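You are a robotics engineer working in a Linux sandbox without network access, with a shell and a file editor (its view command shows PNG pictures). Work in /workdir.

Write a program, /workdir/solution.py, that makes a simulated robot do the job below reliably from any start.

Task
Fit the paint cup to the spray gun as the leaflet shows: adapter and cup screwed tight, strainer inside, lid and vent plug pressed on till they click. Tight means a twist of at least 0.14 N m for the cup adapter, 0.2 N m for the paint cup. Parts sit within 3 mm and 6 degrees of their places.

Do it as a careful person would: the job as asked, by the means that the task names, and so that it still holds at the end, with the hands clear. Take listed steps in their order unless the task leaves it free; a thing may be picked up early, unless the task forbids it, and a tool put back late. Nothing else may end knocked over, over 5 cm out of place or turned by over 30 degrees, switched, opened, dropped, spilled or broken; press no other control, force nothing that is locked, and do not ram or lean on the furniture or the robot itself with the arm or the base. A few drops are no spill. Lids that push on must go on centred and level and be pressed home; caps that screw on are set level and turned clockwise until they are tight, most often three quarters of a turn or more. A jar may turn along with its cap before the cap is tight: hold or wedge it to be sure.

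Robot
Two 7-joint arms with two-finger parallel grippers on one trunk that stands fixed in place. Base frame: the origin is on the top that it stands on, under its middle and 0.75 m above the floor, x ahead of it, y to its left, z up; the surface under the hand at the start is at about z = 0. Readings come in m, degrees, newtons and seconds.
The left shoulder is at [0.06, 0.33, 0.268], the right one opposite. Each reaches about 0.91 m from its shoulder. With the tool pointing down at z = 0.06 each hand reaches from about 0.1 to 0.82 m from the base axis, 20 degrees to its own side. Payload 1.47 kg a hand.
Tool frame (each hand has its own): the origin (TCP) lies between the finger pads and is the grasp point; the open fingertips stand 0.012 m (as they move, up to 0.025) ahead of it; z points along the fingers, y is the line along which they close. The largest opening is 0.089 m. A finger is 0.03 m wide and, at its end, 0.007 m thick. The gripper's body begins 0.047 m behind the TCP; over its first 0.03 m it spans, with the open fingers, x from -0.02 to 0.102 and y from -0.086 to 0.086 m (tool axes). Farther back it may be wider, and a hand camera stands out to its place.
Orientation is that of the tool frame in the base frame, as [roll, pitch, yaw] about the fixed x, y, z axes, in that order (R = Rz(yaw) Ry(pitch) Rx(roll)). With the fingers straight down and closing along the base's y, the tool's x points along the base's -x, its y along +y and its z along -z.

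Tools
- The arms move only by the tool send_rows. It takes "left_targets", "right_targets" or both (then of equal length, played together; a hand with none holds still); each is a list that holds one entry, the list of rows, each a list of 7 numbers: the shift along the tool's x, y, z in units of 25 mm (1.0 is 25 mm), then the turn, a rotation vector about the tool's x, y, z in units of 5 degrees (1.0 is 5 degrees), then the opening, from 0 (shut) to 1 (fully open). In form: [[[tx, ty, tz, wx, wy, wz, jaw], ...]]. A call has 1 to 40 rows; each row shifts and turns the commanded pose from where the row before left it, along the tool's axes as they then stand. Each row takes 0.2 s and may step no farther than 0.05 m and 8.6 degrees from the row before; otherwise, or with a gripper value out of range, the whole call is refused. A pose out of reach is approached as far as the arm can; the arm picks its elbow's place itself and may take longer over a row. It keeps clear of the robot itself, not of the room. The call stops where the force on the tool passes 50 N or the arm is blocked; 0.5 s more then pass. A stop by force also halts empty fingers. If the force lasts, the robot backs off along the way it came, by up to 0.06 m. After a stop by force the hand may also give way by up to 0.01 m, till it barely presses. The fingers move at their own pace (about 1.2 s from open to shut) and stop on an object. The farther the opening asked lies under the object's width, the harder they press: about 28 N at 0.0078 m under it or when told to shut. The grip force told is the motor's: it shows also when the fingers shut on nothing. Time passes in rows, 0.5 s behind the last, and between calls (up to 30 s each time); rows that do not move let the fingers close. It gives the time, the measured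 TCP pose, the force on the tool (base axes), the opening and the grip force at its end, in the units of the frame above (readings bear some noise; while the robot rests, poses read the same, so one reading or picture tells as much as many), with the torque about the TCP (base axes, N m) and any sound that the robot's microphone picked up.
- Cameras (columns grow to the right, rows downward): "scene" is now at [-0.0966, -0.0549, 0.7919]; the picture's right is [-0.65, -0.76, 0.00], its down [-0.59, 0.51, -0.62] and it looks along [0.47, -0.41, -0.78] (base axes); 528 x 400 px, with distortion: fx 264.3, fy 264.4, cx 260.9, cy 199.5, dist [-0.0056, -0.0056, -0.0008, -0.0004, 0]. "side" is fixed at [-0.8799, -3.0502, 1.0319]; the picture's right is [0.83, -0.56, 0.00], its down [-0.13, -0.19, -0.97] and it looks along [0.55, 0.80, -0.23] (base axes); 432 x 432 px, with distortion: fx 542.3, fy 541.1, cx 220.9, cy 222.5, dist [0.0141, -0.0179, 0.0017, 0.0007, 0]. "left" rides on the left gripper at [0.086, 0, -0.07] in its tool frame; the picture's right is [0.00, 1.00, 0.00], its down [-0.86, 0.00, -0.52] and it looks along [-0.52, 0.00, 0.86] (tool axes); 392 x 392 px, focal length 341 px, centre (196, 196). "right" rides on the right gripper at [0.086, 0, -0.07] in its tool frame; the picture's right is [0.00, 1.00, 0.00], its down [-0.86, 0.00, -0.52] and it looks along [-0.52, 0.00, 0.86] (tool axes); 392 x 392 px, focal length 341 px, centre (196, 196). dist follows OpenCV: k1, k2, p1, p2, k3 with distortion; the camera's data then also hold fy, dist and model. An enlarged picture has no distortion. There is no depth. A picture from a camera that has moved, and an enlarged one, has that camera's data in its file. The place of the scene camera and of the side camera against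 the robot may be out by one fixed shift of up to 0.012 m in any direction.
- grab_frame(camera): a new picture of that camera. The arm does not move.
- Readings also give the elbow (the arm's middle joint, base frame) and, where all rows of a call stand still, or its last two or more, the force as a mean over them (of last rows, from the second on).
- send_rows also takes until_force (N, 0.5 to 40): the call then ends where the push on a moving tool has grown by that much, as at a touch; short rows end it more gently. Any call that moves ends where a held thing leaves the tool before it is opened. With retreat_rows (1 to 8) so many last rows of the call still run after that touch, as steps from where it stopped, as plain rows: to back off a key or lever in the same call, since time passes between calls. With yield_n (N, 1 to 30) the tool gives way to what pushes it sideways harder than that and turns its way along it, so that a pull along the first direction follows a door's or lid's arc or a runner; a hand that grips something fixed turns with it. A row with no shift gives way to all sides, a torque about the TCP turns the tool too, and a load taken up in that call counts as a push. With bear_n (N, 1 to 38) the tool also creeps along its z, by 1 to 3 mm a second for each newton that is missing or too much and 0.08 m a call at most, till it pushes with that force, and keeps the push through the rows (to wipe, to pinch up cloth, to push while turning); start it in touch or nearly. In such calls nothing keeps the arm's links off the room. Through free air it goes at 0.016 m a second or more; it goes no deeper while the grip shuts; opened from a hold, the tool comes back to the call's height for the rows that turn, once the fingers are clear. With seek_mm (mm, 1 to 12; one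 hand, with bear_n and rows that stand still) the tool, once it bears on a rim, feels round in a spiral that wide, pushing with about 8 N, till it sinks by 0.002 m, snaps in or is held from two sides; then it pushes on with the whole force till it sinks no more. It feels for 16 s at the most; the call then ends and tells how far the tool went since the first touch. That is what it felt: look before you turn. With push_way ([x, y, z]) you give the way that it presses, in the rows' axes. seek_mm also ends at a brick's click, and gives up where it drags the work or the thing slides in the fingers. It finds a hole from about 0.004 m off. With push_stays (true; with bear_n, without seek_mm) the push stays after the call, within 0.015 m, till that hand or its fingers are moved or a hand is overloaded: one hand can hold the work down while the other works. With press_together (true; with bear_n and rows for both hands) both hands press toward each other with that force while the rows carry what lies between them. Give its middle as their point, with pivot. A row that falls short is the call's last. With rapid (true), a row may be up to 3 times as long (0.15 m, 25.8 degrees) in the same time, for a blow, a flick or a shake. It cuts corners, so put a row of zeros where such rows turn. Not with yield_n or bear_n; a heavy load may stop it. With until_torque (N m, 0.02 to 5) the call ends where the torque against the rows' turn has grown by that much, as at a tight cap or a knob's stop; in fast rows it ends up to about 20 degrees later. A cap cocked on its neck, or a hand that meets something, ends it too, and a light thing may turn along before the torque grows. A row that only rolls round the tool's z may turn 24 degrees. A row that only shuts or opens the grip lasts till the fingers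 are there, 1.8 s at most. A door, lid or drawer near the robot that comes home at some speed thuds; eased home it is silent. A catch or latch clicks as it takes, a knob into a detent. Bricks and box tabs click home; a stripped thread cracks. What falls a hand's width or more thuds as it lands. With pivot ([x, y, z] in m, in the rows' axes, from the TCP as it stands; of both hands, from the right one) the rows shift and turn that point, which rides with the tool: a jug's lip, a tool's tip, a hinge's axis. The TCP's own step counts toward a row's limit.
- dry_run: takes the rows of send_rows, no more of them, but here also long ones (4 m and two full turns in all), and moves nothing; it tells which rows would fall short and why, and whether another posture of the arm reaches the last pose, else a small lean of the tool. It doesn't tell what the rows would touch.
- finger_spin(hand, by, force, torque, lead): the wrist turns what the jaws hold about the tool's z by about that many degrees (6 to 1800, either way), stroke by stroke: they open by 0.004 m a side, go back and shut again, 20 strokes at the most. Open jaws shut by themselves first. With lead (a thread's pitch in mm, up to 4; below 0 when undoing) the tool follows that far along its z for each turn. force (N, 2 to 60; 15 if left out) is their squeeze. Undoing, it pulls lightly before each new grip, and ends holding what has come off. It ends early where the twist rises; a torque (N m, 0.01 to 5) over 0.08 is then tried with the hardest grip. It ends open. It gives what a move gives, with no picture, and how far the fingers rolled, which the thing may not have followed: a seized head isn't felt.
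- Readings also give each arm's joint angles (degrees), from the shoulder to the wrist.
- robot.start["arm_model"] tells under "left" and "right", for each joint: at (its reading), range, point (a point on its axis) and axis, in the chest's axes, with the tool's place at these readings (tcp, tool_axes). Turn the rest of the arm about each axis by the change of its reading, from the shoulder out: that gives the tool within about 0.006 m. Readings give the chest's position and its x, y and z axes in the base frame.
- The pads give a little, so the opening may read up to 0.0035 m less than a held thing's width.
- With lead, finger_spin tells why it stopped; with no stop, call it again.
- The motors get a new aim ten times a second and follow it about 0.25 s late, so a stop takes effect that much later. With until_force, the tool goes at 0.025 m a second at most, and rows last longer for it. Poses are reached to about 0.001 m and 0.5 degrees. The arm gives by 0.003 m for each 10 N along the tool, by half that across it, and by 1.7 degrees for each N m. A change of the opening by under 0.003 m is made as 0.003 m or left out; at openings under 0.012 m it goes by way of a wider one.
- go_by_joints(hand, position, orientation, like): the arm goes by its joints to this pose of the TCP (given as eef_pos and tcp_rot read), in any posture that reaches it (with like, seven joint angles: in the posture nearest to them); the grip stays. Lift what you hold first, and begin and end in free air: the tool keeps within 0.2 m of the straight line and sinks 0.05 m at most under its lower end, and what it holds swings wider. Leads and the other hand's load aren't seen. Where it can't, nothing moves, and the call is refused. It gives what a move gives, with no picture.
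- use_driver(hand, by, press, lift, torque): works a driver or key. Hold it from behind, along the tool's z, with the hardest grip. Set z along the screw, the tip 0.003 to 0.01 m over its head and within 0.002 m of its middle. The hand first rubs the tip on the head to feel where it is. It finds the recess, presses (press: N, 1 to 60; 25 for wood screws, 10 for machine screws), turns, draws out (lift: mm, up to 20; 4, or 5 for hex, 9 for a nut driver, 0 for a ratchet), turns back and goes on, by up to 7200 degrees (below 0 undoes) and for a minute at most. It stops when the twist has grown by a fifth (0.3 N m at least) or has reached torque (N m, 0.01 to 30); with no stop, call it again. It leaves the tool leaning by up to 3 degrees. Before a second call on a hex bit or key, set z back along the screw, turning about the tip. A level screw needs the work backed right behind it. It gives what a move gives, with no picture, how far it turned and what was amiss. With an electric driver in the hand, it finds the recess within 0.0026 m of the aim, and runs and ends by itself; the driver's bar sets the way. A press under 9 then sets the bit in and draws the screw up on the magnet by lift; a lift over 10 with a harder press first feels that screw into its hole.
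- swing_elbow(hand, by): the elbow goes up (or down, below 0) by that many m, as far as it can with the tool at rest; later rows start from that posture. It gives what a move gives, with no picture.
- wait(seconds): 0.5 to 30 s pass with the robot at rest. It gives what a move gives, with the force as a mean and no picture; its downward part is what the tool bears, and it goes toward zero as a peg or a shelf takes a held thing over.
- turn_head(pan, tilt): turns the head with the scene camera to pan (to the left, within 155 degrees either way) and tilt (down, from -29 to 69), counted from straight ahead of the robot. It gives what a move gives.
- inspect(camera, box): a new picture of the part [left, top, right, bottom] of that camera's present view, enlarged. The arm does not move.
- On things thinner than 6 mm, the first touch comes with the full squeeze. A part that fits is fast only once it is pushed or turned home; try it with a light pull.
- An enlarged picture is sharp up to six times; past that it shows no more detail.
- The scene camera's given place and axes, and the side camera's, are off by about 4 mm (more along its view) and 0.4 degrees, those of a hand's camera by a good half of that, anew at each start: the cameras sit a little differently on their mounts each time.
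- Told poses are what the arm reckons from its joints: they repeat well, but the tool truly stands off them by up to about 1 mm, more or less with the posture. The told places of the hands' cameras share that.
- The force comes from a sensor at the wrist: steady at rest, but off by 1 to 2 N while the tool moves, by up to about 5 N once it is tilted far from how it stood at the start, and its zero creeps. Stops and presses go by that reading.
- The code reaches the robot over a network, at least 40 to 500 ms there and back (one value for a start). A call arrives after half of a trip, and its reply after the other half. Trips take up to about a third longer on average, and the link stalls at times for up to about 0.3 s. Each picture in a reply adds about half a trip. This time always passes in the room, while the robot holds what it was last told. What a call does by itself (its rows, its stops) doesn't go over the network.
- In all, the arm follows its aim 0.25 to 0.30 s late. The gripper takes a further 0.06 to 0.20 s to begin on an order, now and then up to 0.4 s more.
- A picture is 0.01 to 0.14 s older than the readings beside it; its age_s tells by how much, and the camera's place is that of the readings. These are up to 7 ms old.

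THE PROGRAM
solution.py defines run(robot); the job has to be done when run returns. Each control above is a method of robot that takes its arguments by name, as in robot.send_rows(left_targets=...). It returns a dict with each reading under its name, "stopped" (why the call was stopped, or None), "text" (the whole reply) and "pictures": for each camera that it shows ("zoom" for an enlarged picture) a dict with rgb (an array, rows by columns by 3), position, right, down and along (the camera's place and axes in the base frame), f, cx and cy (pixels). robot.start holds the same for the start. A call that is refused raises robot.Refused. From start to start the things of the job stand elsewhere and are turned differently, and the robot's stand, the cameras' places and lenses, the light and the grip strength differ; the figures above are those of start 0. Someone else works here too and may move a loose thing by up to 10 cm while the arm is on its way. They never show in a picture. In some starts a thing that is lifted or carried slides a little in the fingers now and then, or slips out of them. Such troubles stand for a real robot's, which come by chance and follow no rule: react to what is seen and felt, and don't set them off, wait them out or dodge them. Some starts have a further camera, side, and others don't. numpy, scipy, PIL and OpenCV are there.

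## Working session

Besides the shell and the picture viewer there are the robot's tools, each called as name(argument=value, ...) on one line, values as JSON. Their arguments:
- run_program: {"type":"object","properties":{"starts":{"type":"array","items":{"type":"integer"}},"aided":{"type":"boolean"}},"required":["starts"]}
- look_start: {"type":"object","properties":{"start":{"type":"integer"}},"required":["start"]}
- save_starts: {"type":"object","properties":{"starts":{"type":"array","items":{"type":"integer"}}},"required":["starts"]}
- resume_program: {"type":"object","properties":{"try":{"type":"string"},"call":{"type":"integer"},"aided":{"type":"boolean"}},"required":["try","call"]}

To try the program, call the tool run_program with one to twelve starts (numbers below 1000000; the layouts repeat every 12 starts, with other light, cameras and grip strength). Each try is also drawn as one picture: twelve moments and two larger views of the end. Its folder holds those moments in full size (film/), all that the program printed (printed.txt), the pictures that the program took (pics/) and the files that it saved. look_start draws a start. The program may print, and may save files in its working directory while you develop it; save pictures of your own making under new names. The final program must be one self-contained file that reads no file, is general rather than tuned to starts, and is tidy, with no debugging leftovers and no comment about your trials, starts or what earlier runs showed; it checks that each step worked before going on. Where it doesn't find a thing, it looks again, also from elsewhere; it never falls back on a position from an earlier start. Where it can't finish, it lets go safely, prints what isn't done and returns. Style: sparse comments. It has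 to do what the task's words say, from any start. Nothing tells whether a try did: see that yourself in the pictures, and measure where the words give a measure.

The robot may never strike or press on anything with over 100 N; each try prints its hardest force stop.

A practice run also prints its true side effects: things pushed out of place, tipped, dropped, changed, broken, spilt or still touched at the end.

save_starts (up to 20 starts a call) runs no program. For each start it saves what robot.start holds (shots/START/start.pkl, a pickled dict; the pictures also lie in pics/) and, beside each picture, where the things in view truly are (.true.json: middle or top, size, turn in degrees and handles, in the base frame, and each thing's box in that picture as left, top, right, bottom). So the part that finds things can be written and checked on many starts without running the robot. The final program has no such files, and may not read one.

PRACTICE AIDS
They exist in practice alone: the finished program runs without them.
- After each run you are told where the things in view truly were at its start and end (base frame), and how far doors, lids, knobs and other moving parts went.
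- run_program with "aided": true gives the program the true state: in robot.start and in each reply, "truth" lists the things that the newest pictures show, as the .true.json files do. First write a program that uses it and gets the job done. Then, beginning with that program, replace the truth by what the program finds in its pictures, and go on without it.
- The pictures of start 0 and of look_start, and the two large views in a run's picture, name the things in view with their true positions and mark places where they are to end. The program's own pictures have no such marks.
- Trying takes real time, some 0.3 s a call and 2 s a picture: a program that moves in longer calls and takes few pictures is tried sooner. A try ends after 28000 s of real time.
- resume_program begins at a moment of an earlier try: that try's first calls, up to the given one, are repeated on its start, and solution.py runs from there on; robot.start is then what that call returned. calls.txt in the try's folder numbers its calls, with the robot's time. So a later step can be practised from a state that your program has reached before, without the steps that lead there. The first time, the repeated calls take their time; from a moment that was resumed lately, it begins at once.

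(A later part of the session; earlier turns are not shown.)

```bash
cd /workdir && cat src/f_plan.py src/g_find.py
```

```text
# ---------------------------------------------------------------- planning

Visit = collections.namedtuple("Visit", "cost arm T way length q")
Grasp = collections.namedtuple("Grasp", "cost lean hold gape pick goals")
RANDOM = np.random.default_rng(1)


def hand_room(blocks, poses, balls):
    return room(blocks, apply_all(poses, balls[0]), balls[1])


def tightness(gap):
    return np.where(gap > 0.3 * MM, 1.2 * (1 - ramp(gap, 0, 3 * MM)) ** 2 + 0.3 * (1 - ramp(gap, 0, 0.012)), np.inf)


def postures(arm, poses, blocks, balls, tries, with_hand=False):
    """Free postures that reach any of the tool poses, the best first: costs, postures and which pose."""
    chain, which = arm.chain, np.tile(np.arange(len(poses)), tries)
    seeds = RANDOM.uniform([-2.6, -1.2, -2, 0.5, -2, -0.5, -3], [2.6, 1.2, 2, 3, 2, 2.5, 3], (len(which), 7))
    near = max(len(poses), len(which) // 5)
    seeds[:near] = arm.q + RANDOM.normal(0, 0.2, (near, 7))
    q, reached = chain.solve(seeds, poses[which], 30)
    q, which = q[reached], which[reached]
    if not len(q):
        return np.zeros(0), q, which
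    slack = np.minimum(q - chain.limits[:, 0], chain.limits[:, 1] - q)
    gap, agility = chain.gap(q, blocks, balls, with_hand), chain.agility(q)
    cost = (0.25 * np.linalg.norm((q - arm.q) * chain.LEVERS, axis=1) + ((1 - ramp(slack, 0, 0.45)) ** 2).sum(1)
            + 0.8 * (1 - ramp(gap, 0, 0.04)) + 1 - ramp(agility, 0.02, 0.09)
            + 0.6 * (1 - ramp(chain.forward(q)[1][:, 3, 2], 0.25, 0.5)))
    order = np.argsort(cost)
    order = order[((gap > 2 * MM) & (agility > Chain.STIFF))[order]]
    return cost[order], q[order], which[order]


def backed(T, way, length):
    """A tool pose drawn back along a way; at first the pads keep to their planes, to clear what is between them."""
    return shifted(T, way * length - T[:3, 1] * (T[:3, 1] @ way) * min(length, 0.015))


def ways_out(T):
    ways = [unit(Z - T[:3, 2]), Z] + [T[:3, :3] @ turn(Y, a) @ -Z for a in (0, -25, 25, -50, 50)]
    return [way for way in ways if way[2] > 0.3]


def plan_visit(arm, T, ways, blocks, gape, load=np.zeros((0, 3)), least=0.06):
    """How to come to a tool pose from free space along one of the ways, or None."""
    near, lengths = blocks + arm.chain.stand, np.arange(0, 0.25, 0.01)
    bare, laden, coarse = hand_balls(gape, True), hand_balls(gape, True, load), hand_balls(gape, False, load)
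    if hand_room(near, T, bare) < 0.3 * MM:
        return None
    options = list(zip(*postures(arm, T[None], blocks, coarse, 40)))[:4]
    for way in ways if options else []:
        path = np.array([backed(T, way, length) for length in lengths])
        roomy = np.flatnonzero((hand_room(near, path, coarse) > 0.012) & (lengths > least - MM))
        if not len(roomy):
            continue
        path = path[:roomy[0] + 1]
        gap = min(hand_room(near, path[2], bare), hand_room(near, path[3:], laden).min())
        if gap < MM or hand_room(near, path[1], bare) < 0.3 * MM:
            continue
        for cost, q, _ in options:
            along, reached = arm.chain.solve([q] * len(path), path, 14)
            own = arm.chain.gap(along, blocks, coarse, with_hand=False).min()
            if reached.all() and own > 0 and arm.chain.agility(along).min() > 0.8 * Chain.STIFF:
                cost += 0.5 * float(tightness(gap)) + 0.8 * (1 - ramp(own, 0, 0.03)) + lengths[roomy[0]]
                return Visit(cost, arm, T, way, lengths[roomy[0]], along[-1])
    return None


def holds(part, lean):
    """Costs and poses, in tool axes, of a part between the pads with its top leaning towards the camera."""
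    tip, axes, length = tip_of(part.width), turn(Y, 180 - lean), np.ptp(part.grip)
    pitch, heights = max(2 * MM, length / 9), np.linspace(*part.grip, 13)
    across, deep = np.arange(0, 0.016 + length / 2, 1.4 * pitch), np.arange(0, 0.022 + length / 2, pitch)
    places = np.array([(x, 0, tip - depth) for x in np.union1d(across, -across)
                       for depth in np.union1d(deep, -deep) + 0.5 * MM])
    places -= axes[:, 2] * part.grip.mean()
    if lean == 0:
        places = places[np.abs(places[:, 0]) < 0.1 * MM]
    line = places[:, None] + heights[:, None] * axes[:, 2]
    inside = np.minimum(0.016 - np.abs(line[..., 0]), np.minimum(tip - line[..., 2], line[..., 2] - tip + 0.039))
    firm = ramp(inside, 0, 4 * MM + part.width / 12).mean(1) * length / min(length, 0.025)
    cost = 2.5 * (1 - ramp(firm, 0, 0.85)) ** 2 + 0.1 * (1 - ramp(inside.max(1), 0, 0.012))
    cost += 3 * np.linalg.norm(places + axes[:, 2] * part.shape.middle[2] - (tip - 0.012) * Z, axis=1)
    poses = np.array([pose(place, axes) for place in places])
    usable = (firm > 0.28) & (room(hand_blocks(part.width)[1], apply_all(poses, part.skin)) > 5 * MM)
    return cost[usable], poses[usable]


def spun(P, spins=range(0, 360, 15)):
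    """A part's pose turned about its own axis, counted from where its y is level."""
    axis = P[:3, 2]
    y = unit(np.cross(Z, axis)) if abs(axis[2]) < 0.9999 else Y - axis * axis[1]
    return np.array([pose(P[:3, 3], np.array([np.cross(y, axis), y, axis]).T @ turn(Z, spin)) for spin in spins])


@functools.lru_cache(maxsize=None)
def stroke_balls(shut, gape):
    """The wrist and the hand, finely, both shut on a part and open round it."""
    wrist = np.outer(Chain.BEHIND, -Z), Chain.RADII[-2:] + 5 * MM
    return [np.concatenate(rows) for rows in zip(hand_balls(shut, True), hand_balls(gape, True), wrist)]


class Clearance:
    """What tightness costs at many tool poses, at the least: the points nearest at one pose are tried at all."""

    def __init__(self, blocks, poses, balls):
        self.blocks, self.poses, (self.points, self.radii) = blocks, poses, balls
        self.gaps = np.where(poses[..., 2, 2] < 0.3, 0.012, -1.0)
        self.cost, self.exact = tightness(self.gaps), set()

    def sharpen(self, index):
        """Makes the cost at one pose exact, and tells whether that was still to do."""
        if index in self.exact:
            return False
        self.exact.add(index)
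        points, left = apply(self.poses[index], self.points), self.gaps > 0
        for block in self.blocks:
            gaps = block.distance(points) - self.radii
            k = gaps.argmin()
            if gaps[k] < self.gaps[index] - 1e-6:
                nearest = self.poses[left, :3] @ np.append(self.points[k], 1)
                self.gaps[left] = np.minimum(self.gaps[left], block.distance(nearest) - self.radii[k])
        self.cost[left] = tightness(self.gaps[left])
        return True


def plan_put(arm, part, hold, goals, blocks, gape, least=0.06):
    """The best visit that brings a held part to one of the goals, or None."""
    poses = goals @ inverse(hold)
    cost = tightness(hand_room(blocks + arm.chain.stand, poses, stroke_balls(part.width, gape)))
    cost += 0.5 * (1 - ramp(hand_room(blocks, poses, hand_balls(gape, False)), -0.01, 0.03))
    cost[poses[:, 2, 2] > 0.3] = np.inf
    best = None
    for k in np.argsort(cost + RANDOM.uniform(0, 0.05, len(cost))):
        if cost[k] + 0.6 >= (best.cost if best else np.inf):
            break
        visit = plan_visit(arm, poses[k], [Z], blocks, gape, apply(hold, part.skin), least)
        if visit and (not best or visit.cost + cost[k] < best.cost):
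            best = visit._replace(cost=visit.cost + cost[k])
    return best


def plan_vantage(arm, T, q, ring, blocks):
    """A posture near the tool pose T, turned alike, whose camera sees the ring past the hand's load; or None."""
    side, eye = T[:3, 1], CAMERA[:3, 3]
    shifts = np.array([up * Z + ahead * np.cross(side, Z) + aside * side for up in (0, 0.015, 0.035, 0.06)
                       for ahead in np.linspace(-0.14, 0.14, 15) for aside in (0, -0.04, 0.04)])
    rays = unit(apply(inverse(T), ring - shifts[:, None]) - eye)
    screens = hand_blocks(arm.opening)[0] + placed(arm.part.blocks, arm.hold)
    seen = rays @ CAMERA[:3, :3]
    shown = ((np.min([block.entry(eye, rays, 2 * MM) for block in screens], 0) > 1)
             & (np.abs(seen[..., :2]).max(-1) < 0.5 * seen[..., 2]) & (rays @ T[2, :3] < -0.42)).mean(1)
    order = np.argsort(np.linalg.norm(shifts, axis=1) - 0.1 * shown)
    for shift in shifts[order[shown[order] > 0.45][:10]]:
        path = np.array([shifted(T, shift * share) for share in np.linspace(0, 1, 8)])
        along, reached = arm.chain.solve([q] * len(path), path, 16)
        if (reached.all() and arm.chain.agility(along).min() > Chain.STIFF
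                and (arm.chain.gap(along, blocks, arm.balls()) > np.linspace(-0.006, 0.008, 8)).all()):
            return along[-1]
    return None


def grips(part, P, goals, blocks, leans):
    """Yields (cost, lean, spin, hold, tool pose) for a part at P, the cheapest first, one for each lean and spin."""
    spins = np.arange(0, 360, 10)
    table = [(cost + leans[lean], lean, hold) for lean in leans for cost, hold in zip(*holds(part, lean))]
    cost, lean, hold = (np.array(column) for column in zip(*table))
    tools = np.linalg.inv(hold)
    pick = Clearance(blocks, spun(P, spins)[:, None] @ tools, stroke_balls(part.width, part.width + 0.007))
    put = Clearance(blocks, goals[:, None] @ tools, stroke_balls(part.width, part.width + 0.01))
    cost = cost + 0.5 * np.arccos(np.clip(-pick.poses[..., 2, 2], -1, 1)) ** 2
    while True:
        total = cost + pick.cost + put.cost.min(0)
        s, h = np.unravel_index(total.argmin(), total.shape)
        if np.isinf(total[s, h]):
            return
        if not (pick.sharpen((s, h)) or put.sharpen((put.cost[:, h].argmin(), h))):
            yield total[s, h] - put.cost[:, h].min(), lean[h], spins[s], hold[h], pick.poses[s, h]
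            cost[s, lean == lean[h]] = np.inf


def plan_grasp(part, P, goals, blocks, obstacles, leans, is_seated, penalty):
    """The cheapest way to take a part at P to one of the goals, or None. Obstacles are given for each arm."""
    best, puts = None, {}
    for count, (floor, lean, spin, hold, T) in enumerate(grips(part, P, goals, blocks, leans)):
        if count > 250 or best and (floor + 1.7 > best.cost or count > 60):
            break
        wide = min(part.width + 0.014, WIDEST)
        gape = wide if hand_room(blocks, T, hand_balls(wide, True)) > 2 * MM else part.width + 0.007
        ways = [Z] if is_seated else ways_out(T)
        for arm, near in obstacles.items():
            cost = floor + penalty(arm, lean, spin) + 0.2 * (gape < wide)
            if puts.get((arm, lean), True) is None or best and cost + 1.4 > best.cost:
                continue
            pick = plan_visit(arm, T, ways, near, gape, apply(hold, part.skin))
            if pick and (arm, lean) not in puts:
                puts[arm, lean] = plan_put(arm, part, hold, goals, near, part.width + 0.01)
            if pick and puts[arm, lean] and (not best or cost + pick.cost + puts[arm, lean].cost < best.cost):
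                best = Grasp(cost + pick.cost + puts[arm, lean].cost, (lean, spin), hold, gape, pick, goals)
    return best


def any_grip(part, P, blocks, choice):
    """The cost, tool pose, way out and gape of a grip from any side.

    The choice is three angles of the tool, two shifts of the pads in mm, and two angles of the way.
    """
    axes = Rotation.from_euler("ZXY", choice[:3], degrees=True).as_matrix() @ DOWN
    centre = apply(P, part.grip.mean() * Z)
    points = (apply(P, part.shape.rings[:, :3]) - centre) @ axes
    low, high = points[:, 1].min(), points[:, 1].max()
    gape, tip = np.ceil((high - low) / MM + 5) * MM, tip_of(high - low)
    origin = np.array([choice[3] * MM, (low + high) / 2, choice[4] * MM - tip])
    touches = np.array([points[np.abs(points[:, 1] - end) < 0.7 * MM].mean(0) for end in (low, high)]) - origin
    T, way = pose(centre + axes @ origin, axes), axes @ turn(X, choice[5]) @ turn(Y, choice[6]) @ -Z
    balls, radii = stroke_balls(part.width, min(gape, WIDEST))
    path = np.array([backed(T, way, length) for length in (0.015, 0.04, 0.07, 0.11, 0.16)])
    behind = radii > MM
    gaps = [0.015 - np.abs(touches[:, 0]).max(), tip - 0.5 * MM - touches[:, 2].max(), WIDEST + MM - gape,
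            hand_room(blocks, T, (balls[~behind], radii[~behind])), 0.05 * (way[2] - 0.3),
            hand_room(blocks, T, (balls[behind], radii[behind])) / 2,
            *(hand_room(blocks, path, (balls[::-5], radii[::-5])) - [2 * MM, 3 * MM, 4 * MM, 6 * MM, 0.012]) / 2]
    return np.exp(-np.array(gaps) / (1.5 * MM)).sum(), T, way, gape


def plan_rescue(part, P, goals, blocks, obstacles, penalty):
    """A way to get a part out of a tight place with any grip at all, or None."""
    def slimmed(some):
        return [block.grown(-1.5 * MM) if block.T[2, 3] > 0.04 else block for block in some]

    blocks, P, grasps = slimmed(blocks), spun(P, [0])[0], []
    limit = np.array([360, 20, 65, 14, 12, 30, 60])
    choices = sorted(RANDOM.uniform(-1, 1, (300, 7)) * [180, 5, 60, 10, 1, 5, 20] + [0, 0, 0, 0, 4, 0, 0],
                     key=lambda choice: any_grip(part, P, blocks, choice)[0])
    for choice in choices[:20]:
        best = any_grip(part, P, blocks, choice)
        for size in np.geomspace(1.5, 0.25, 250):
            change = size * RANDOM.normal(0, [8, 4, 8, 4, 1.5, 6, 12]) * (RANDOM.random(7) < 0.5)
            other = np.clip(choice + change, -limit, limit)
            found = any_grip(part, P, blocks, other)
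            if found[0] < best[0]:
                choice, best = other, found
        cost, T, way, gape = best
        hold, lean = inverse(T) @ P, (choice[2], choice[0])
        for arm, near in obstacles.items() if cost < 4 else ():
            pick = plan_visit(arm, T, [way] + ways_out(T), slimmed(near), gape, apply(hold, part.skin))
            if pick and plan_put(arm, part, hold, goals, near, gape):
                grasps.append(Grasp(2 * cost + pick.cost + penalty(arm, *lean), lean, hold, gape, pick, goals))
        if len(grasps) > 3:
            break
    return min(grasps, key=lambda grasp: grasp.cost, default=None)


# ---------------------------------------------------------------- finding things in pictures

TABLE_TINT, BOARD_TINT = np.array([0.27, 0.25]), np.array([0.16, 0.28])
PITCH = 2.5 * MM


def grid(middle, half):
    steps = np.arange(-round(half / PITCH), round(half / PITCH) + 1) * PITCH
    return np.dstack(np.meshgrid(middle[0] + steps, middle[1] + steps, middle[2:], indexing="ij"))


def tint(views, points):
    """The median colour that the views show at these points."""
    colours = np.vstack([view.sample(view.maps[ANY], view.project(points)[0])[view.shows(points)] for view in views])
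    return np.median(colours[:, 1:], 0) / 1.3 if len(colours) > 50 else None


def mosaic(views, key, points):
    """How much of a colour the views show, on average, at each point of a level grid."""
    shown = np.array([view.shows(points) for view in views])
    values = np.array([view.sample(view.maps[key], view.project(points)[0]) for view in views])
    return np.float32((shown * values).sum(0) / np.maximum(shown.sum(0), 1))


def matches(views, middle, half, layers, yaws=(0,), count=1):
    """The best (score, pose) for a pattern of layers (colour, block, rim), each at its block's height."""
    points, scores = grid(middle, half), 0
    for key, block, rim in layers:
        image = mosaic(views, key, points + block.T[2, 3] * Z)
        patch = grid(block.T[2, 3] * Z, np.linalg.norm(np.abs(block.T[:2, 3]) + block.half[:2]) + rim)
        stencils = [(far < 0, (far > 3 * MM) & (far < rim)) for far in (block.distance(patch @ turn(Z, yaw))
                                                                        for yaw in yaws)]
        scores += np.array([cv2.filter2D(image, -1, np.float32(a / a.sum() - b / b.sum()),
                                         borderType=cv2.BORDER_CONSTANT) for a, b in stencils]) / len(layers)
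    best, which, found = scores.max(0), scores.argmax(0), []
    for _ in range(count):
        peak = np.unravel_index(best.argmax(), best.shape)
        found.append((best[peak], pose(points[peak], turn(Z, yaws[which[peak]]))))
        best[np.linalg.norm(points - points[peak], axis=2) < 0.03 + layers[0][1].half[0]] = -1
    return found


def find_board(views, middle):
    """The board's pose, or None."""
    score, T = matches(views, middle, 0.45, [(BOARD, box((-155, 155), (-90, 90), (-1, 1)), 0.03)], range(0, 180, 4))[0]
    fits = [Fit(BOARD_LINES, views, T @ pose(axes=turn(Z, yaw)), [0.01, 0.01, 1e-4, 0.01, 0.01, 3], slack=MM)
            .refine(5 * MM, MM).judge(MM) for yaw in (0, 180)]
    best = max(fits, key=lambda fit: fit.score)
    return best.T if score > 0.3 and best.share > 0.35 else None


def find_gun(views, middle):
    """The pose of the gun's inlet, or None."""
    layers = [(SLATE, box((-47, 87), (-50, 50), (-157, -155)), 0.02), (BLUE, box((-45, -28), (-16, 16), (-20, -18)), 0.012),
              (BLUE, box((75, 87), (-6, 6), (-11, -9)), 0.012)]
    score, T = matches(views, middle * [1, 1, 0] + (BOARD_TOP + INLET_HEIGHT) * Z, 0.35, layers, range(0, 360, 4))[0]
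    fit = Fit(GUN_LINES, views, T, [0.01, 0.01, 1e-4, 0.01, 0.01, 3], slack=MM).refine(4 * MM, MM).judge(MM)
    return fit.T if score > 0.3 and fit.share > 0.3 else None


def spots(views, part, middle, half):
    """Places, the likeliest first, where the part's colour shows in about its size."""
    radius = part.width / 2 / MM
    height = 14 if part is LID else radius + 6
    found = matches(views, middle + height * MM * Z, half,
                    [(part.colour, post(radius, (-1, 1)), (radius / 2 + 12) * MM)], count=5)
    return [(score, T[:3, 3]) for score, T in found if score > 0.12]


def lowered(part, P, supports):
    """The pose at which the part rests on the supports."""
    for _ in range(3):
        P = shifted(P, -Z * room(supports, apply(P, part.shape.rings[::3, :3])))
    return P


def colouring(part, P, views, offsets=np.zeros((1, 3))):
    """How well the part's colour shows where it should, for each shift of its pose."""
    ring = [0.4 * part.width * heading(a) + z * Z for a in range(0, 360, 45)
            for z in part.grip.mean() + np.ptp(part.grip) * np.array([-0.35, 0, 0.35])]
    points = apply(P, ring) + offsets[:, None]
    key = part.colour if part.colour in (RED, YELLOW, BLUE) else GREY
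    return np.mean([view.sample(view.maps[key], view.project(points)[0]).mean(1) for view in views], 0)


def identify(part, views, spot, supports):
    """The best fit of the part near a spot, however it lies."""
    fits, offsets = [], grid(np.zeros(3), 0.015).reshape(-1, 3)
    for tilt, yaw in [(0, 0), (180, 0)] + list(itertools.product((60, 90), range(0, 360, 30))):
        axes = turn(Z, yaw) @ turn(Y, tilt)
        P = lowered(part, pose(spot + 0.05 * Z - axes[:, 2] * part.grip.mean(), axes), supports)
        liking = colouring(part, P, views, offsets) - 6 * np.linalg.norm(offsets, axis=1)
        fit = Fit(part.shape, views, shifted(P, offsets[liking.argmax()]), [4 * MM] * 2 + [2 * MM] + [10] * 3)
        fits.append(fit.refine(MM + part.width / 12, 0.6 * MM, 5).judge(0.5 * MM))
    fits.sort(key=lambda fit: -fit.score)
    return max((fit.refine(MM).judge() for fit in fits[:4]), key=lambda fit: fit.score)
```

```bash
cd /workdir && cat src/h_cell.py
```

```text
# ---------------------------------------------------------------- the work place

SLANTS = [Z] + [turn(heading(a), 28) @ Z for a in range(0, 360, 45)]


class Cell:
    """What is known about the work place, and how the arms get about and look round in it."""

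    def __init__(self, robot):
        self.robot, self.arms = robot, [Arm(robot, side) for side in ("right", "left")]
        self.middle = self.board = self.gun = None
        self.places, self.heights, self.fitted = {}, {}, []

    def other(self, arm):
        return self.arms[arm is self.arms[0]]

    def on_gun(self, height):
        return self.gun @ pose(height * Z)

    def set_gun(self, gun):
        """Notes where the gun stands, with what is on it."""
        self.gun = pose([*gun[:2, 3], BOARD_TOP + INLET_HEIGHT], swing(gun[:3, 2], Z) @ gun[:3, :3])
        self.places.update({part: self.on_gun(height) for part, height in self.heights.items()})

    def set_on_gun(self, part, height):
        self.heights[part], self.places[part] = height, self.on_gun(height)

    def park(self, arm):
        """An upright posture with the shoulder's bulge turned away from the work."""
        toward = self.middle - arm.chain.shoulder
        bearing = np.degrees(np.arctan2(toward[1], toward[0])) * arm.chain.axes[0, 2]
        return np.radians([min(bearing + 90, 150), -35, 0, 65, 0, 55, np.clip(np.degrees(arm.q[6]), -120, 120)])

    def is_parked(self, arm):
        return np.abs(arm.q - self.park(arm)) @ Chain.LEVERS < 0.3

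    def supports(self):
        lid = LID.blocks[:1] if LID in self.fitted else []
        return [TABLE, BOARD_BLOCKS[0].moved(self.board), GUN_BLOCKS[0].moved(self.gun)] + placed(lid, self.on_gun(LID.seat))

    def things(self, without=None):
        blocks = [TABLE] + MAST
        if self.gun is not None:
            blocks += placed(BOARD_BLOCKS, self.board) + placed(GUN_BLOCKS, self.gun)
        for part, P in self.places.items():
            blocks += placed(part.blocks, P) if part is not without else []
        return blocks

    def stands(self):
        return [block for arm in self.arms for block in arm.chain.stand]

    def beyond(self):
        """The room round the work area that has not been looked at, where the arms stay high."""
        blocks = [box((255, 900), (-900, 900), (0, 140)), box((300, 900), (-900, 900), (0, 290)),
                  box((-30, 900), (320, 1500), (0, 100)), box((120, 900), (540, 1500), (0, 440)),
                  box((290, 900), (480, 1500), (0, 1200))]
        if self.gun is None:
            blocks.append(box((-900, 900), (-900, 900), (0, 190)))
        return placed(blocks, pose(self.middle * [1, 1, 0]))

    def obstacles(self, arm, without=None):
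        other = self.other(arm)
        parked = other.blocks(other.q if self.is_parked(other) else self.park(other))
        return self.things(without) + self.beyond() + parked

    def travel(self, arm, q=None):
        """Takes an arm to a posture once the other is parked, or parks it."""
        other = self.other(arm)
        if q is None:
            q = self.park(arm)
        elif not self.is_parked(other):
            self.travel(other)
        for attempt in range(3):
            blocks = self.obstacles(arm) + other.blocks()
            try:
                return arm.follow(arm.chain.route(arm.q, q, blocks, arm.balls(), RANDOM))
            except Trouble:
                if attempt == 2:
                    raise

    def face(self, arm, points, distance, directions, without=None):
        """Brings the hand's camera to where it best sees the points, and tells from which direction."""
        cameras = np.array([pose(points.mean(0) + distance * d, swing(Z, -d) @ turn(Z, roll))
                            for d in directions for roll in range(0, 360, 45)])
        past_load = pose(axes=turn(X, -17 if arm.part else 0))
        cost, q, which = postures(arm, cameras @ past_load @ inverse(CAMERA), self.obstacles(arm), arm.balls(),
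                                  3 + 24 // len(directions), with_hand=True)
        if not len(q):
            raise Trouble("no place to look from")
        cost, q, which = cost[:80], q[:80], which[:80]
        eyes = cameras[which, None, None, :3, 3]
        sight = points[:, None] + np.linspace(0.1, 0.9, 18)[:, None] * (eyes - points[:, None])
        hidden = room(self.things(without) + arm.chain.stand, sight) < 5 * MM
        hidden |= (mutual(sight, arm.chain.links(q)[1][:, None, :12]) < Chain.RADII[:12]).any((2, 3))
        best = np.argmin(cost + 4 * hidden.mean(1))
        self.travel(arm, q[best])
        return directions[which[best] // 8]

    def nearest(self, point):
        """The arm to look with: a free one, near the point."""
        return min(self.arms, key=lambda arm: np.linalg.norm(arm.chain.shoulder - point) + (arm.part is not None)
                   + 0.2 * self.is_parked(arm))

    def ready(self, arm):
        """Gets a camera ready for use, over the work area."""
        if not arm.calibrated:
            self.face(arm, self.middle[None], 0.45, SLANTS)
            arm.calibrate()
            view = arm.look()
            if self.board is None:
                colour, wanted = tint([view], grid(self.middle, 0.25)), TABLE_TINT
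            else:
                colour, wanted = self.board_tint([view.hide(self.things(), 3 * MM)]), BOARD_TINT
            arm.white = arm.white + (0 if colour is None else colour - wanted)

    def board_tint(self, views):
        return tint(views, apply(self.board, grid(5 * MM * Z, 0.08) * [1.8, 1, 1]))

    def find_work_area(self):
        """Finds roughly where the board lies, with the head's camera."""
        picture = self.robot.start["pictures"]["scene"]
        for pan in (0, -45, 45, -80, 80, None):
            view = View(picture, camera_of(picture)).hide(MAST[:3] + sum((arm.blocks() for arm in self.arms), []))
            colour = tint([view], grid(0.3 * X, 0.35))
            view.balance(np.zeros(2) if colour is None else colour - TABLE_TINT)
            score, T = matches([view], 0.3 * X + BOARD_TOP * Z, 0.7, [(BOARD, post(90, (-1, 1)), 0.2)])[0]
            if score > 0.2:
                self.middle = T[:3, 3]
                return
            if pan is not None:
                self.robot.turn_head(pan=pan, tilt=60)
                picture = self.robot.grab_frame(camera="scene")["pictures"]["scene"]
        raise Trouble("the board is not to be seen")

    def overview(self, arm, offsets):
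        """Views from high over the work area, as far as the arm can take them."""
        views = []
        for offset in offsets:
            points = grid(self.middle + offset + 0.02 * Z, 0.12)[::24, ::24].reshape(-1, 3)
            for directions in ([Z], SLANTS):
                with contextlib.suppress(Trouble):
                    self.face(arm, points, 0.5, directions)
                    views.append(arm.look().hide(MAST + self.other(arm).blocks() + arm.load(), 5 * MM))
                    break
        return views

    def survey(self):
        """Looks over the work area, finds the board and the gun, and returns the views."""
        arm = self.nearest(self.middle)
        self.ready(arm)
        views = self.overview(arm, [0 * X]) or self.overview(arm, [0.1 * X, 0.1 * Y, -0.1 * Y])
        if not views:
            raise Trouble("there is no place to look from")
        for offsets in ([0.19 * Y, -0.19 * Y], [0.1 * X, 0.1 * Y - 0.05 * X, -0.1 * Y - 0.05 * X]):
            board = find_board(views, self.middle)
            self.middle = self.middle if board is None else board[:3, 3]
            views += self.overview(arm, offsets)
            board = find_board(views, self.middle)
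            gun = None if board is None else find_gun(views, board[:3, 3])
            if gun is not None:
                self.middle, self.board = board[:3, 3], board
                self.set_gun(gun)
                mounted = [block for part in self.heights for block in placed(part.blocks, self.places[part])]
                return [view.hide(placed(GUN_BLOCKS, gun) + mounted, 3 * MM) for view in views]
        raise Trouble("the gun is not to be seen")

    def close_views(self, part, spot):
        arm, views, directions = self.nearest(spot), [], SLANTS
        self.ready(arm)
        for _ in range(2):
            seen_from = self.face(arm, spot + part.width / 2 * np.array([X, Y, -X, -Y]), 0.27, directions, part)
            directions = [d for d in directions if angle(d, seen_from) > 25]
            views.append(arm.look(spot, 1.25 * max(part.shape.height, part.width) + 0.035).hide(self.things(part)))
        return views

    def examine(self, part, spot):
        """The part's pose if it lies at the spot, from two close looks; or None."""
        views = self.close_views(part, spot)
        fit = identify(part, views, spot, self.supports())
        if fit.share > 0.42 and colouring(part, fit.T, views)[0] > 0.5:
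            return self.rested(part, fit.T)
        return None

    def find_on_gun(self, part):
        """Looks whether the part is on the gun, upright or not, and notes how."""
        guesses = [self.on_gun(height) for height in (part.seat, part.rest, part.entry)]
        guesses += [self.on_gun(LID.entry + LID.grip[1]) @ pose(axes=DOWN)] if part is LID else []
        views = self.close_views(part, apply(guesses[1], part.grip.mean() * Z))
        fit = max((best_fit(part.shape, views, P, [4, 4, 4, 8, 8, 0.01]) for P in guesses), key=lambda f: f.score)
        if fit.share < 0.5 or colouring(part, fit.T, views)[0] < 0.5:
            return False
        foot = apply(inverse(self.gun), fit.T[:3, 3])
        if angle(fit.T[:3, 2], Z) < 4.5 and foot[2] < part.inside and np.hypot(*foot[:2]) < 5 * MM:
            self.set_gun(shifted(self.gun, (fit.T[:3, 3] - self.gun[:3, 3])))
            self.set_on_gun(part, np.clip(foot[2], part.seat, part.rest))
        else:
            self.places[part] = fit.T
        return True

    def is_seated(self, P):
        holders = apply(self.board, [(x * MM, y * MM, 0) for x, y, *_ in HOLDERS])
        near = np.linalg.norm((holders - P[:3, 3])[:, :2], axis=1).min() < 6 * MM
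        return abs(P[2, 2]) > 0.96 and (near or P[2, 3] > 0.1)

    def rested(self, part, P):
        """The seen pose, put right by the knowledge that the part rests on something."""
        if self.is_seated(P):
            return P
        axis, centre = P[:3, 2], pose(apply(P, part.shape.middle))
        for level in (np.sign(axis[2]) * Z, axis * [1, 1, 0]):
            if angle(axis, level) < 3:
                P = centre @ pose(axes=swing(axis, level)) @ inverse(centre) @ P
        low = lowered(part, P, self.supports())
        return low if apart(low, P)[0] < 4.5 * MM else P

    def locate(self, part, views):
        """Finds a loose part in the views, or in further ones."""
        self.places.pop(part, None)
        tried = []
        for offsets in ([], [0.33 * Y, -0.33 * Y, 0.16 * X], [0.2 * Y - 0.15 * X, -0.2 * Y - 0.15 * X]):
            for offset in offsets:
                arm = self.nearest(self.middle + offset)
                self.ready(arm)
                views = views + self.overview(arm, [offset])
            found = spots(views, part, self.middle * [1, 1, 0], 0.6)
            if LID in self.fitted:
                found += spots(views, part, apply(self.places[LID], LID.grip[1] * Z), 0.03)[:1]
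            if part is CUP:
                holder = apply(self.board, np.array([*HOLDERS[3][:2], 50]) * MM)
                found.append((mosaic(views, GREY, grid(holder, 0.015)).mean() - 0.15, holder))
            found.sort(key=lambda f: 1.5 * np.linalg.norm(f[1] - self.middle) - f[0])
            for _, spot in [f for f in found if all(np.linalg.norm(f[1] - old) > 0.02 for old in tried)][:3]:
                tried.append(spot)
                try:
                    P = self.examine(part, spot)
                except Trouble:
                    continue
                if P is not None:
                    self.places[part] = P
                    return
        raise Trouble(f"the {part.name} is not to be found")
```

```bash
cd /workdir && cat src/i_job.py
```

```text
# ---------------------------------------------------------------- the job

MOUNTING_LEANS = {0: 0, 15: 0.3, 30: 0.4, 45: 0.4, 60: 0.4, 75: 0.7, 90: 0.9,
                  -15: 0.5, -30: 1.2, -45: 1.6, -60: 2.0, -90: 2.5}
ANY_LEANS = {lean: 0 for lean in range(-165, 181, 15)}
THREAD = 1.5
TRIES = 6


class Job(Cell):
    """Takes the parts one by one and fits them."""

    def __init__(self, robot):
        super().__init__(robot)
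        self.missed, self.clicks = [], 0

    def holder(self):
        return next((arm for arm in self.arms if arm.part), None)

    @contextlib.contextmanager
    def visiting(self, visit):
        """Whatever happens close to things, the hand leaves them the way it came."""
        arm = visit.arm
        try:
            yield visit.way
        finally:
            out = max((arm.T[:3, 3] - visit.T[:3, 3]) @ visit.way, 0)
            for length, step in ((0.02, 0.006), (visit.length, 0.02)):
                if length > out + 3 * MM:
                    shift = backed(visit.T, visit.way, length) - backed(visit.T, visit.way, out)
                    arm.reach(shifted(arm.T, shift[:3, 3]), within=3 * MM, step=step)
                    out = length

    # ---- looking

    def sight(self, arm, part, P, spread, blocks, axes=np.eye(3)):
        view = arm.look(apply(P, part.shape.middle), 1.15 * max(part.shape.height, part.width) + 0.02).hide(blocks)
        return best_fit(part.shape, [view], P, spread, axes)

    def stack(self):
        """What the next part goes onto, as one shape in the gun's frame."""
        shown = self.fitted[-2:] if self.fitted[-1:] == [STRAINER] else self.fitted[-1:]
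        if not shown:
            return INLET
        return Turned([(z + part.seat / MM, r, key) for part in shown for z, r, key in part.profile],
                      shown[0].shape.spacing / MM)

    def sight_stack(self, arm):
        """Looks where the top of the gun's stack truly stands, and tells how far that is from where it was."""
        shape, before = self.stack(), self.gun
        blocks = placed(GUN_BLOCKS[:6], self.gun) + arm.load()
        view = arm.look(apply(self.gun, (shape.height - 0.008) * Z), 2.2 * shape.radius + 0.02).hide(blocks)
        fit = best_fit(shape, [view], self.gun, [3, 3, 0.3, 0.2, 0.2, 0.01])
        if fit.share < 0.4:
            raise Trouble("the gun is not where it was")
        self.set_gun(pose(apply(fit.T, shape.height * Z), self.gun[:3, :3]))
        return apart(before, self.gun)[0]

    def sight_load(self, arm):
        """Looks how the part sits between the fingers, and tells how far that is from how it sat."""
        part, P = arm.part, arm.T @ arm.hold
        fit = self.sight(arm, part, P, [1.5, 0.3, 1.5, 0.3, 3, 0.3], self.things(), arm.T[:3, :3])
        if fit.length < part.width:
            return 0.0
        if fit.share < 0.55:
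            view = arm.look(apply(P, part.shape.middle), max(part.shape.height, part.width) + 0.05)
            found = slid_fit(part.shape, view.hide(self.things()), P, arm.T[:3, :3])
            if found.share > fit.share + 0.04:
                fit = self.sight(arm, part, found.T, [3, 0.3, 3, 0.3, 4, 0.3], self.things(), arm.T[:3, :3])
        if fit.share < 0.35:
            raise Trouble(f"the {part.name} is not in the hand as it should be")
        arm.hold = inverse(arm.T) @ fit.T
        return apart(P, fit.T)[0]

    # ---- taking and laying down

    def plan(self, part, goals, leans=None):
        """A way to take the part to one of the goals, at one of the leans or else anyhow; or None."""
        def penalty(arm, lean, spin):
            return 0.5 * self.is_parked(arm) + 0.7 * sum(
                miss[:2] == (part, arm) and abs(miss[2] - lean) < 20 and abs(miss[3] - spin) < 20
                for miss in self.missed)

        P, blocks = self.places[part], self.things(part) + self.beyond() + self.stands()
        obstacles = {arm: self.obstacles(arm, part) for arm in self.arms}
        if leans is None:
            return plan_rescue(part, P, goals, blocks, obstacles, penalty)
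        return plan_grasp(part, P, goals, blocks, obstacles, leans, self.is_seated(P), penalty)

    def plan_relay(self, part):
        """A way to move the part to where it can be taken better, or None. The lid is turned over via the cup."""
        on_cup = spun(self.on_gun(LID.entry + LID.grip[1]) @ pose(axes=DOWN))
        grasp = part is LID and self.places[part][2, 2] < -0.5 and self.plan(part, on_cup, ANY_LEANS)
        goals = self.rests(part, [0 if self.places[part][2, 2] > -0.5 else 180] if part is LID else [90])
        return grasp or self.plan(part, goals, ANY_LEANS) or self.plan(part, goals)

    def pick(self, part, grasp):
        arm, T, P = grasp.pick.arm, grasp.pick.T, self.places[part]
        self.ready(arm)
        arm.jaws(grasp.gape)
        self.travel(arm, grasp.pick.q)
        del self.places[part]
        with self.visiting(grasp.pick) as way:
            arm.reach(backed(T, way, 0.045), until_force=8)
            fit = self.sight(arm, part, P, [3, 3, 1, 2, 2, 5], self.things())
            if fit.length > part.width:
                if fit.share < 0.42 or apart(fit.T, P)[0] > 8 * MM:
                    raise Trouble(f"the {part.name} is not where it was")
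                T, P = fit.T @ inverse(P) @ T, fit.T
            self.missed.append((part, arm, *grasp.lean))
            for length in (0.03, 0.015):
                arm.reach(backed(T, way, length), within=0.7 * MM, until_force=6)
            arm.reach(T, within=MM, short=2.5 * MM, step=0.004, until_force=4)
            hold = inverse(arm.T) @ P
            arm.jaws(0)
            if not part.width - 4 * MM < arm.opening < grasp.gape - 3 * MM:
                arm.jaws(grasp.gape)
                raise Trouble(f"the fingers did not close on the {part.name}")
            arm.part, arm.hold = part, grasp.hold
            if not arm.is_askew():
                axes = turn(Y, np.degrees(np.arctan2(hold[0, 2], hold[2, 2])))
                arm.hold = pose((apply(hold, part.grip.mean() * Z) - part.grip.mean() * axes[:, 2]) * [1, 0, 1], axes)
        if not arm.is_askew():
            self.sight_load(arm)
        return arm

    def rests(self, part, tilts):
        """Poses at these tilts on the board, where a hand has most room to take the part again from above."""
        def away(blocks, points):
            return np.min([block.distance(points) for block in blocks], 0)

        points = apply(self.board, grid(np.zeros(3), 0.13)[::4, ::4].reshape(-1, 3) * [1, 0.5, 0])
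        low = [block for block in self.things(part) if block.T[2, 3] > BOARD_TOP]
        tall = [block for block in low if block.T[2, 3] > 0.04] + [block.grown(0.06) for block in self.stands()]
        cramped = np.maximum(np.hypot(part.shape.height, part.width) / 2 + 0.018 - away(low, points + 5 * MM * Z), 0)
        free = np.minimum(away(tall, points + 0.1 * Z), away(tall, points + 0.25 * Z)) - 4 * cramped
        poses, best = [], free.max()
        while free.max() > best - 0.03:
            spot = points[free.argmax()]
            free[np.linalg.norm(points - spot, axis=1) < 0.09] = -1
            yaws = sorted(range(0, 360, 30), key=lambda yaw: -away(tall, spot + 0.09 * heading(yaw) + 0.1 * Z))
            for tilt, yaw, spin in itertools.product(tilts, yaws[:12 if part is LID else 8], (0, 180)):
                axes = turn(Z, yaw) @ turn(Y, tilt) @ turn(Z, spin)
                poses.append(lowered(part, pose(spot + 0.07 * Z - axes @ part.shape.middle, axes), self.supports()))
        return np.array(poses)

    def lay(self, arm, goals=None):
        """Lays the held part down at one of the goals, or else as flat as the hold allows. Tells where."""
        part, blocks, gape = arm.part, self.obstacles(arm), round(arm.opening + 0.01, 3)
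        tilts = ([0], [15, 30], [45, 60, 90, 180]) if part is LID else ([90], [60, 75, 105], [0, 30, 120, 150])
        for goals in itertools.chain([] if goals is None else [goals], (self.rests(part, some) for some in tilts)):
            put = plan_put(arm, part, arm.hold, goals, blocks, gape)
            if put:
                break
        else:
            raise Trouble(f"there is no place to lay the {part.name} down")
        self.travel(arm, put.q)
        with self.visiting(put):
            arm.reach(backed(put.T, Z, 0.025), until_force=6)
            arm.move(shifted(arm.T, -0.031 * Z), step=0.002, until_force=3)
            arm.part, P = None, arm.T @ arm.hold
            self.places[part] = P
            arm.jaws(gape)
        return apply(P, part.grip.mean() * Z)

    def fetch(self, part):
        """Takes the part so that it can be mounted, laying it down in between if need be."""
        for _ in range(4):
            grasp = self.plan(part, spun(self.on_gun(part.rest)), MOUNTING_LEANS)
            if grasp:
                return self.pick(part, grasp)
            grasp = self.plan_relay(part)
            if not grasp:
                break
            spot = self.lay(self.pick(part, grasp), grasp.goals)
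            P = self.examine(part, spot) if spot[2] < 0.1 else self.places[part]
            if P is None:
                raise Trouble(f"the {part.name} has rolled away")
            self.places[part] = P
        raise Trouble(f"the {part.name} cannot be taken where it lies")

    # ---- mounting

    def bring(self, arm):
        """Carries the held part to above its place, and sights that place on the way."""
        part, shape = arm.part, self.stack()
        ring = np.array([shape.r[shape.z == shape.height].max() * heading(a) for a in range(0, 360, 30)])
        for _ in range(5):
            blocks, lift = self.obstacles(arm), part.entry - part.rest + 0.02
            put = plan_put(arm, part, arm.hold, spun(self.on_gun(part.rest)), blocks, part.width + 0.01, lift + 0.03)
            if not put:
                self.lay(arm)
                raise Trouble(f"the {part.name} cannot be brought to its place as it was held")
            self.travel(arm, put.q)
            if self.sight_load(arm) > 4 * MM:
                continue
            points = apply(self.on_gun(shape.height), ring)
            vantage = plan_vantage(arm, shifted(put.T, lift * Z), put.q, points, blocks)
            if vantage is None:
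                self.face(arm, points, 0.27, SLANTS[1:], self.fitted[-1] if self.fitted else None)
            else:
                self.travel(arm, vantage)
            moved = self.sight_stack(arm)
            if vantage is None:
                self.travel(arm, put.q)
            if max(moved, self.sight_load(arm)) < 4 * MM:
                return put
        raise Trouble(f"the gun and the {part.name} do not stay where they are")

    def aim(self, arm, T, height):
        """The tool pose nearest to T that holds the part upright at this height on the gun."""
        P = T @ arm.hold
        return pose(apply(self.gun, height * Z), swing(P[:3, 2], Z) @ P[:3, :3]) @ inverse(arm.hold)

    def insert(self, arm):
        """Lowers the held part into its place and lets go of it there."""
        part, put = arm.part, self.bring(arm)

        def height():
            return (inverse(self.gun) @ arm.T @ arm.hold)[2, 3]

        with self.visiting(put):
            arm.reach(self.aim(arm, put.T, part.entry + 0.012), within=3 * MM, until_force=8)
            for attempt in range(4):
                for _ in range(3):
                    arm.reach(self.aim(arm, put.T, part.entry + 0.006), within=0.5 * MM)
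                    if self.sight_load(arm) < 0.8 * MM:
                        break
                arm.reach(self.aim(arm, put.T, part.entry + 0.004), within=0.5 * MM)
                reply = arm.move(self.aim(arm, put.T, part.rest - 0.008), step=0.002, until_force=3)
                if part.rest + 1.5 * MM < height() < part.entry - MM:
                    reply = arm.move(self.aim(arm, put.T, part.rest - 0.008), step=0.002, until_force=5)
                if attempt and height() > part.inside:
                    arm.send([np.zeros(6)] * 3, bear_n=6, seek_mm=2 + attempt, push_way=(-arm.T[2, :3]).tolist())
                if not reply["stopped"] or height() < part.rest - 0.005:
                    raise Trouble("the gun is not where it was")
                if height() < part.inside:
                    break
                arm.move(shifted(arm.T, (part.entry + 0.006 - height()) * Z), step=0.005)
            else:
                raise Trouble(f"the {part.name} does not go in")
            arm.part = None
            self.set_on_gun(part, part.rest)
            arm.jaws(part.width + 0.01)

    def check_on_gun(self, arm, part, height):
        """Makes sure that the part stands upright on the gun at about this height, and notes where."""
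        P = self.on_gun(height)
        fit = self.sight(arm, part, P, [2, 2, 0.5, 2, 2, 0.01], self.things(part))
        if fit.share < 0.4 or angle(fit.T[:3, 2], Z) > 6 or apart(fit.T, P)[0] > 4 * MM:
            raise Trouble(f"the {part.name} does not sit right")
        self.set_gun(shifted(self.gun, apply(fit.T, part.shape.middle) - apply(P, part.shape.middle)))

    def screw(self, arm, part):
        """Turns the part between the fingers until it is tight."""
        rolled, due = 0, (self.heights[part] - part.seat) / MM / THREAD * 360
        while rolled < due + 720:
            reply = arm.call("finger_spin", hand=arm.side, by=max(due + 120 - rolled, 240), force=15,
                             torque=1.45 * part.twist, lead=THREAD)
            arm.gape, rolled = arm.opening, rolled + max(abs(reply["fingers rolled"]), 60)
            if "torque asked" not in (reply["stopped"] or ""):
                continue
            if rolled > due - 600:
                return
            arm.call("finger_spin", hand=arm.side, by=-rolled - 90, force=30, lead=-THREAD)
            arm.jaws(part.width + 0.012)
            raise Trouble(f"the {part.name} jammed before it was down")
        raise Trouble(f"the {part.name} does not get tight")

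    def press(self, arm, part, T):
        """Feels for the part's top, and presses it until it clicks if it is one that does."""
        arm.reach(shifted(T, 0.008 * Z), until_force=6)
        if not arm.move(shifted(T, -0.008 * Z), step=0.002, until_force=3)["stopped"] or apart(arm.T, T)[0] > 3 * MM:
            raise Trouble(f"the top of the {part.name} is not where it should be")
        for force in (14, 22, 30, 38) if part.click else ():
            drift = (T[:3, 3] - arm.T[:3, 3]) @ arm.T[:3, :3] * [1, 1, 0] / 0.025
            arm.send([[*drift, 0, 0, 0]] + [np.zeros(6)] * 7, bear_n=force)
            if self.has_clicked():
                return
        if part.click:
            arm.send([[0, 0, 0.04, 0, 0, 0]] * 3, bear_n=38)
            if not self.has_clicked():
                raise Trouble(f"the {part.name} did not click")

    def has_clicked(self):
        return sum(arm.clicks for arm in self.arms) > self.clicks

    def fasten(self, part):
        """Screws or presses home the part that rests loose on the gun."""
        if part.twist:
            gape, reach = part.width + 0.012, part.grip[1] - min(0.7 * np.ptp(part.grip), 0.03)
            hold = pose((tip_of(part.width) + reach) * Z, DOWN)
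        else:
            gape, hold = 0.0, pose((tip_of(0) + part.shape.height) * Z, DOWN)
        for arm in sorted(self.arms, key=self.is_parked):
            visit = plan_put(arm, part, hold, spun(self.places[part]), self.obstacles(arm, part), gape, 0.07)
            if visit:
                break
        else:
            raise Trouble(f"the {part.name} cannot be reached from above")
        self.ready(arm)
        self.travel(arm, visit.q)
        arm.jaws(max(gape, 0.04))
        self.check_on_gun(arm, part, self.heights[part])
        arm.jaws(gape)
        with self.visiting(visit):
            T = pose(self.places[part][:3, 3], (visit.T @ hold)[:3, :3]) @ inverse(hold)
            if part.twist:
                arm.reach(shifted(T, 0.04 * Z), within=0.7 * MM, until_force=6)
                arm.reach(T, step=0.005, until_force=6)
                self.screw(arm, part)
            else:
                self.press(arm, part, T)
        arm.jaws(max(gape, 0.04))
        self.check_on_gun(arm, part, part.seat)
        self.set_on_gun(part, part.seat)
        self.fitted.append(part)

    # ---- the whole job

    def take_stock(self, part, may_be_on_gun):
        """Looks afresh where the gun and the loose parts are."""
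        arm = self.holder()
        views = self.survey()
        if not arm:
            self.heights.pop(part, None)
            self.places.pop(part, None)
            if not (may_be_on_gun and self.find_on_gun(part)):
                self.locate(part, views)
        for later in PARTS[PARTS.index(part) + 1:]:
            if later not in self.places or colouring(later, self.places[later], views)[0] < 0.15:
                with contextlib.suppress(Trouble):
                    self.locate(later, views)

    def mount(self, part):
        """Fits one part, starting afresh from what is seen whenever a step fails."""
        self.clicks, was_held, failures = sum(arm.clicks for arm in self.arms), False, 0
        while part not in self.fitted:
            try:
                if self.holder() and (failures % 2 == 0 or self.holder().is_askew()):
                    self.lay(self.holder())
                if failures or part not in self.places:
                    self.take_stock(part, was_held)
                if part not in self.heights:
                    arm = self.holder() or self.fetch(part)
                    was_held = True
                    self.insert(arm)
                self.fasten(part)
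            except Trouble as trouble:
                failures += 1
                if failures == TRIES:
                    raise
                print(f"Looking again: {trouble}.")

    def withdraw(self):
        """Lays down whatever is still held, and takes the hands clear."""
        if self.holder():
            with contextlib.suppress(Trouble):
                self.lay(self.holder())
        for arm in self.arms:
            if not self.is_parked(arm):
                with contextlib.suppress(Trouble):
                    self.travel(arm)


def run(robot):
    job = Job(robot)
    try:
        job.find_work_area()
        for part in PARTS:
            job.mount(part)
        print("The adapter, strainer, cup, lid and vent plug are fitted.")
    except Trouble as trouble:
        left = ", ".join(part.name for part in PARTS if part not in job.fitted)
        print(f"Stopped, as {trouble}. Not fitted: {left}.")
    if job.middle is not None:
        job.withdraw()
```

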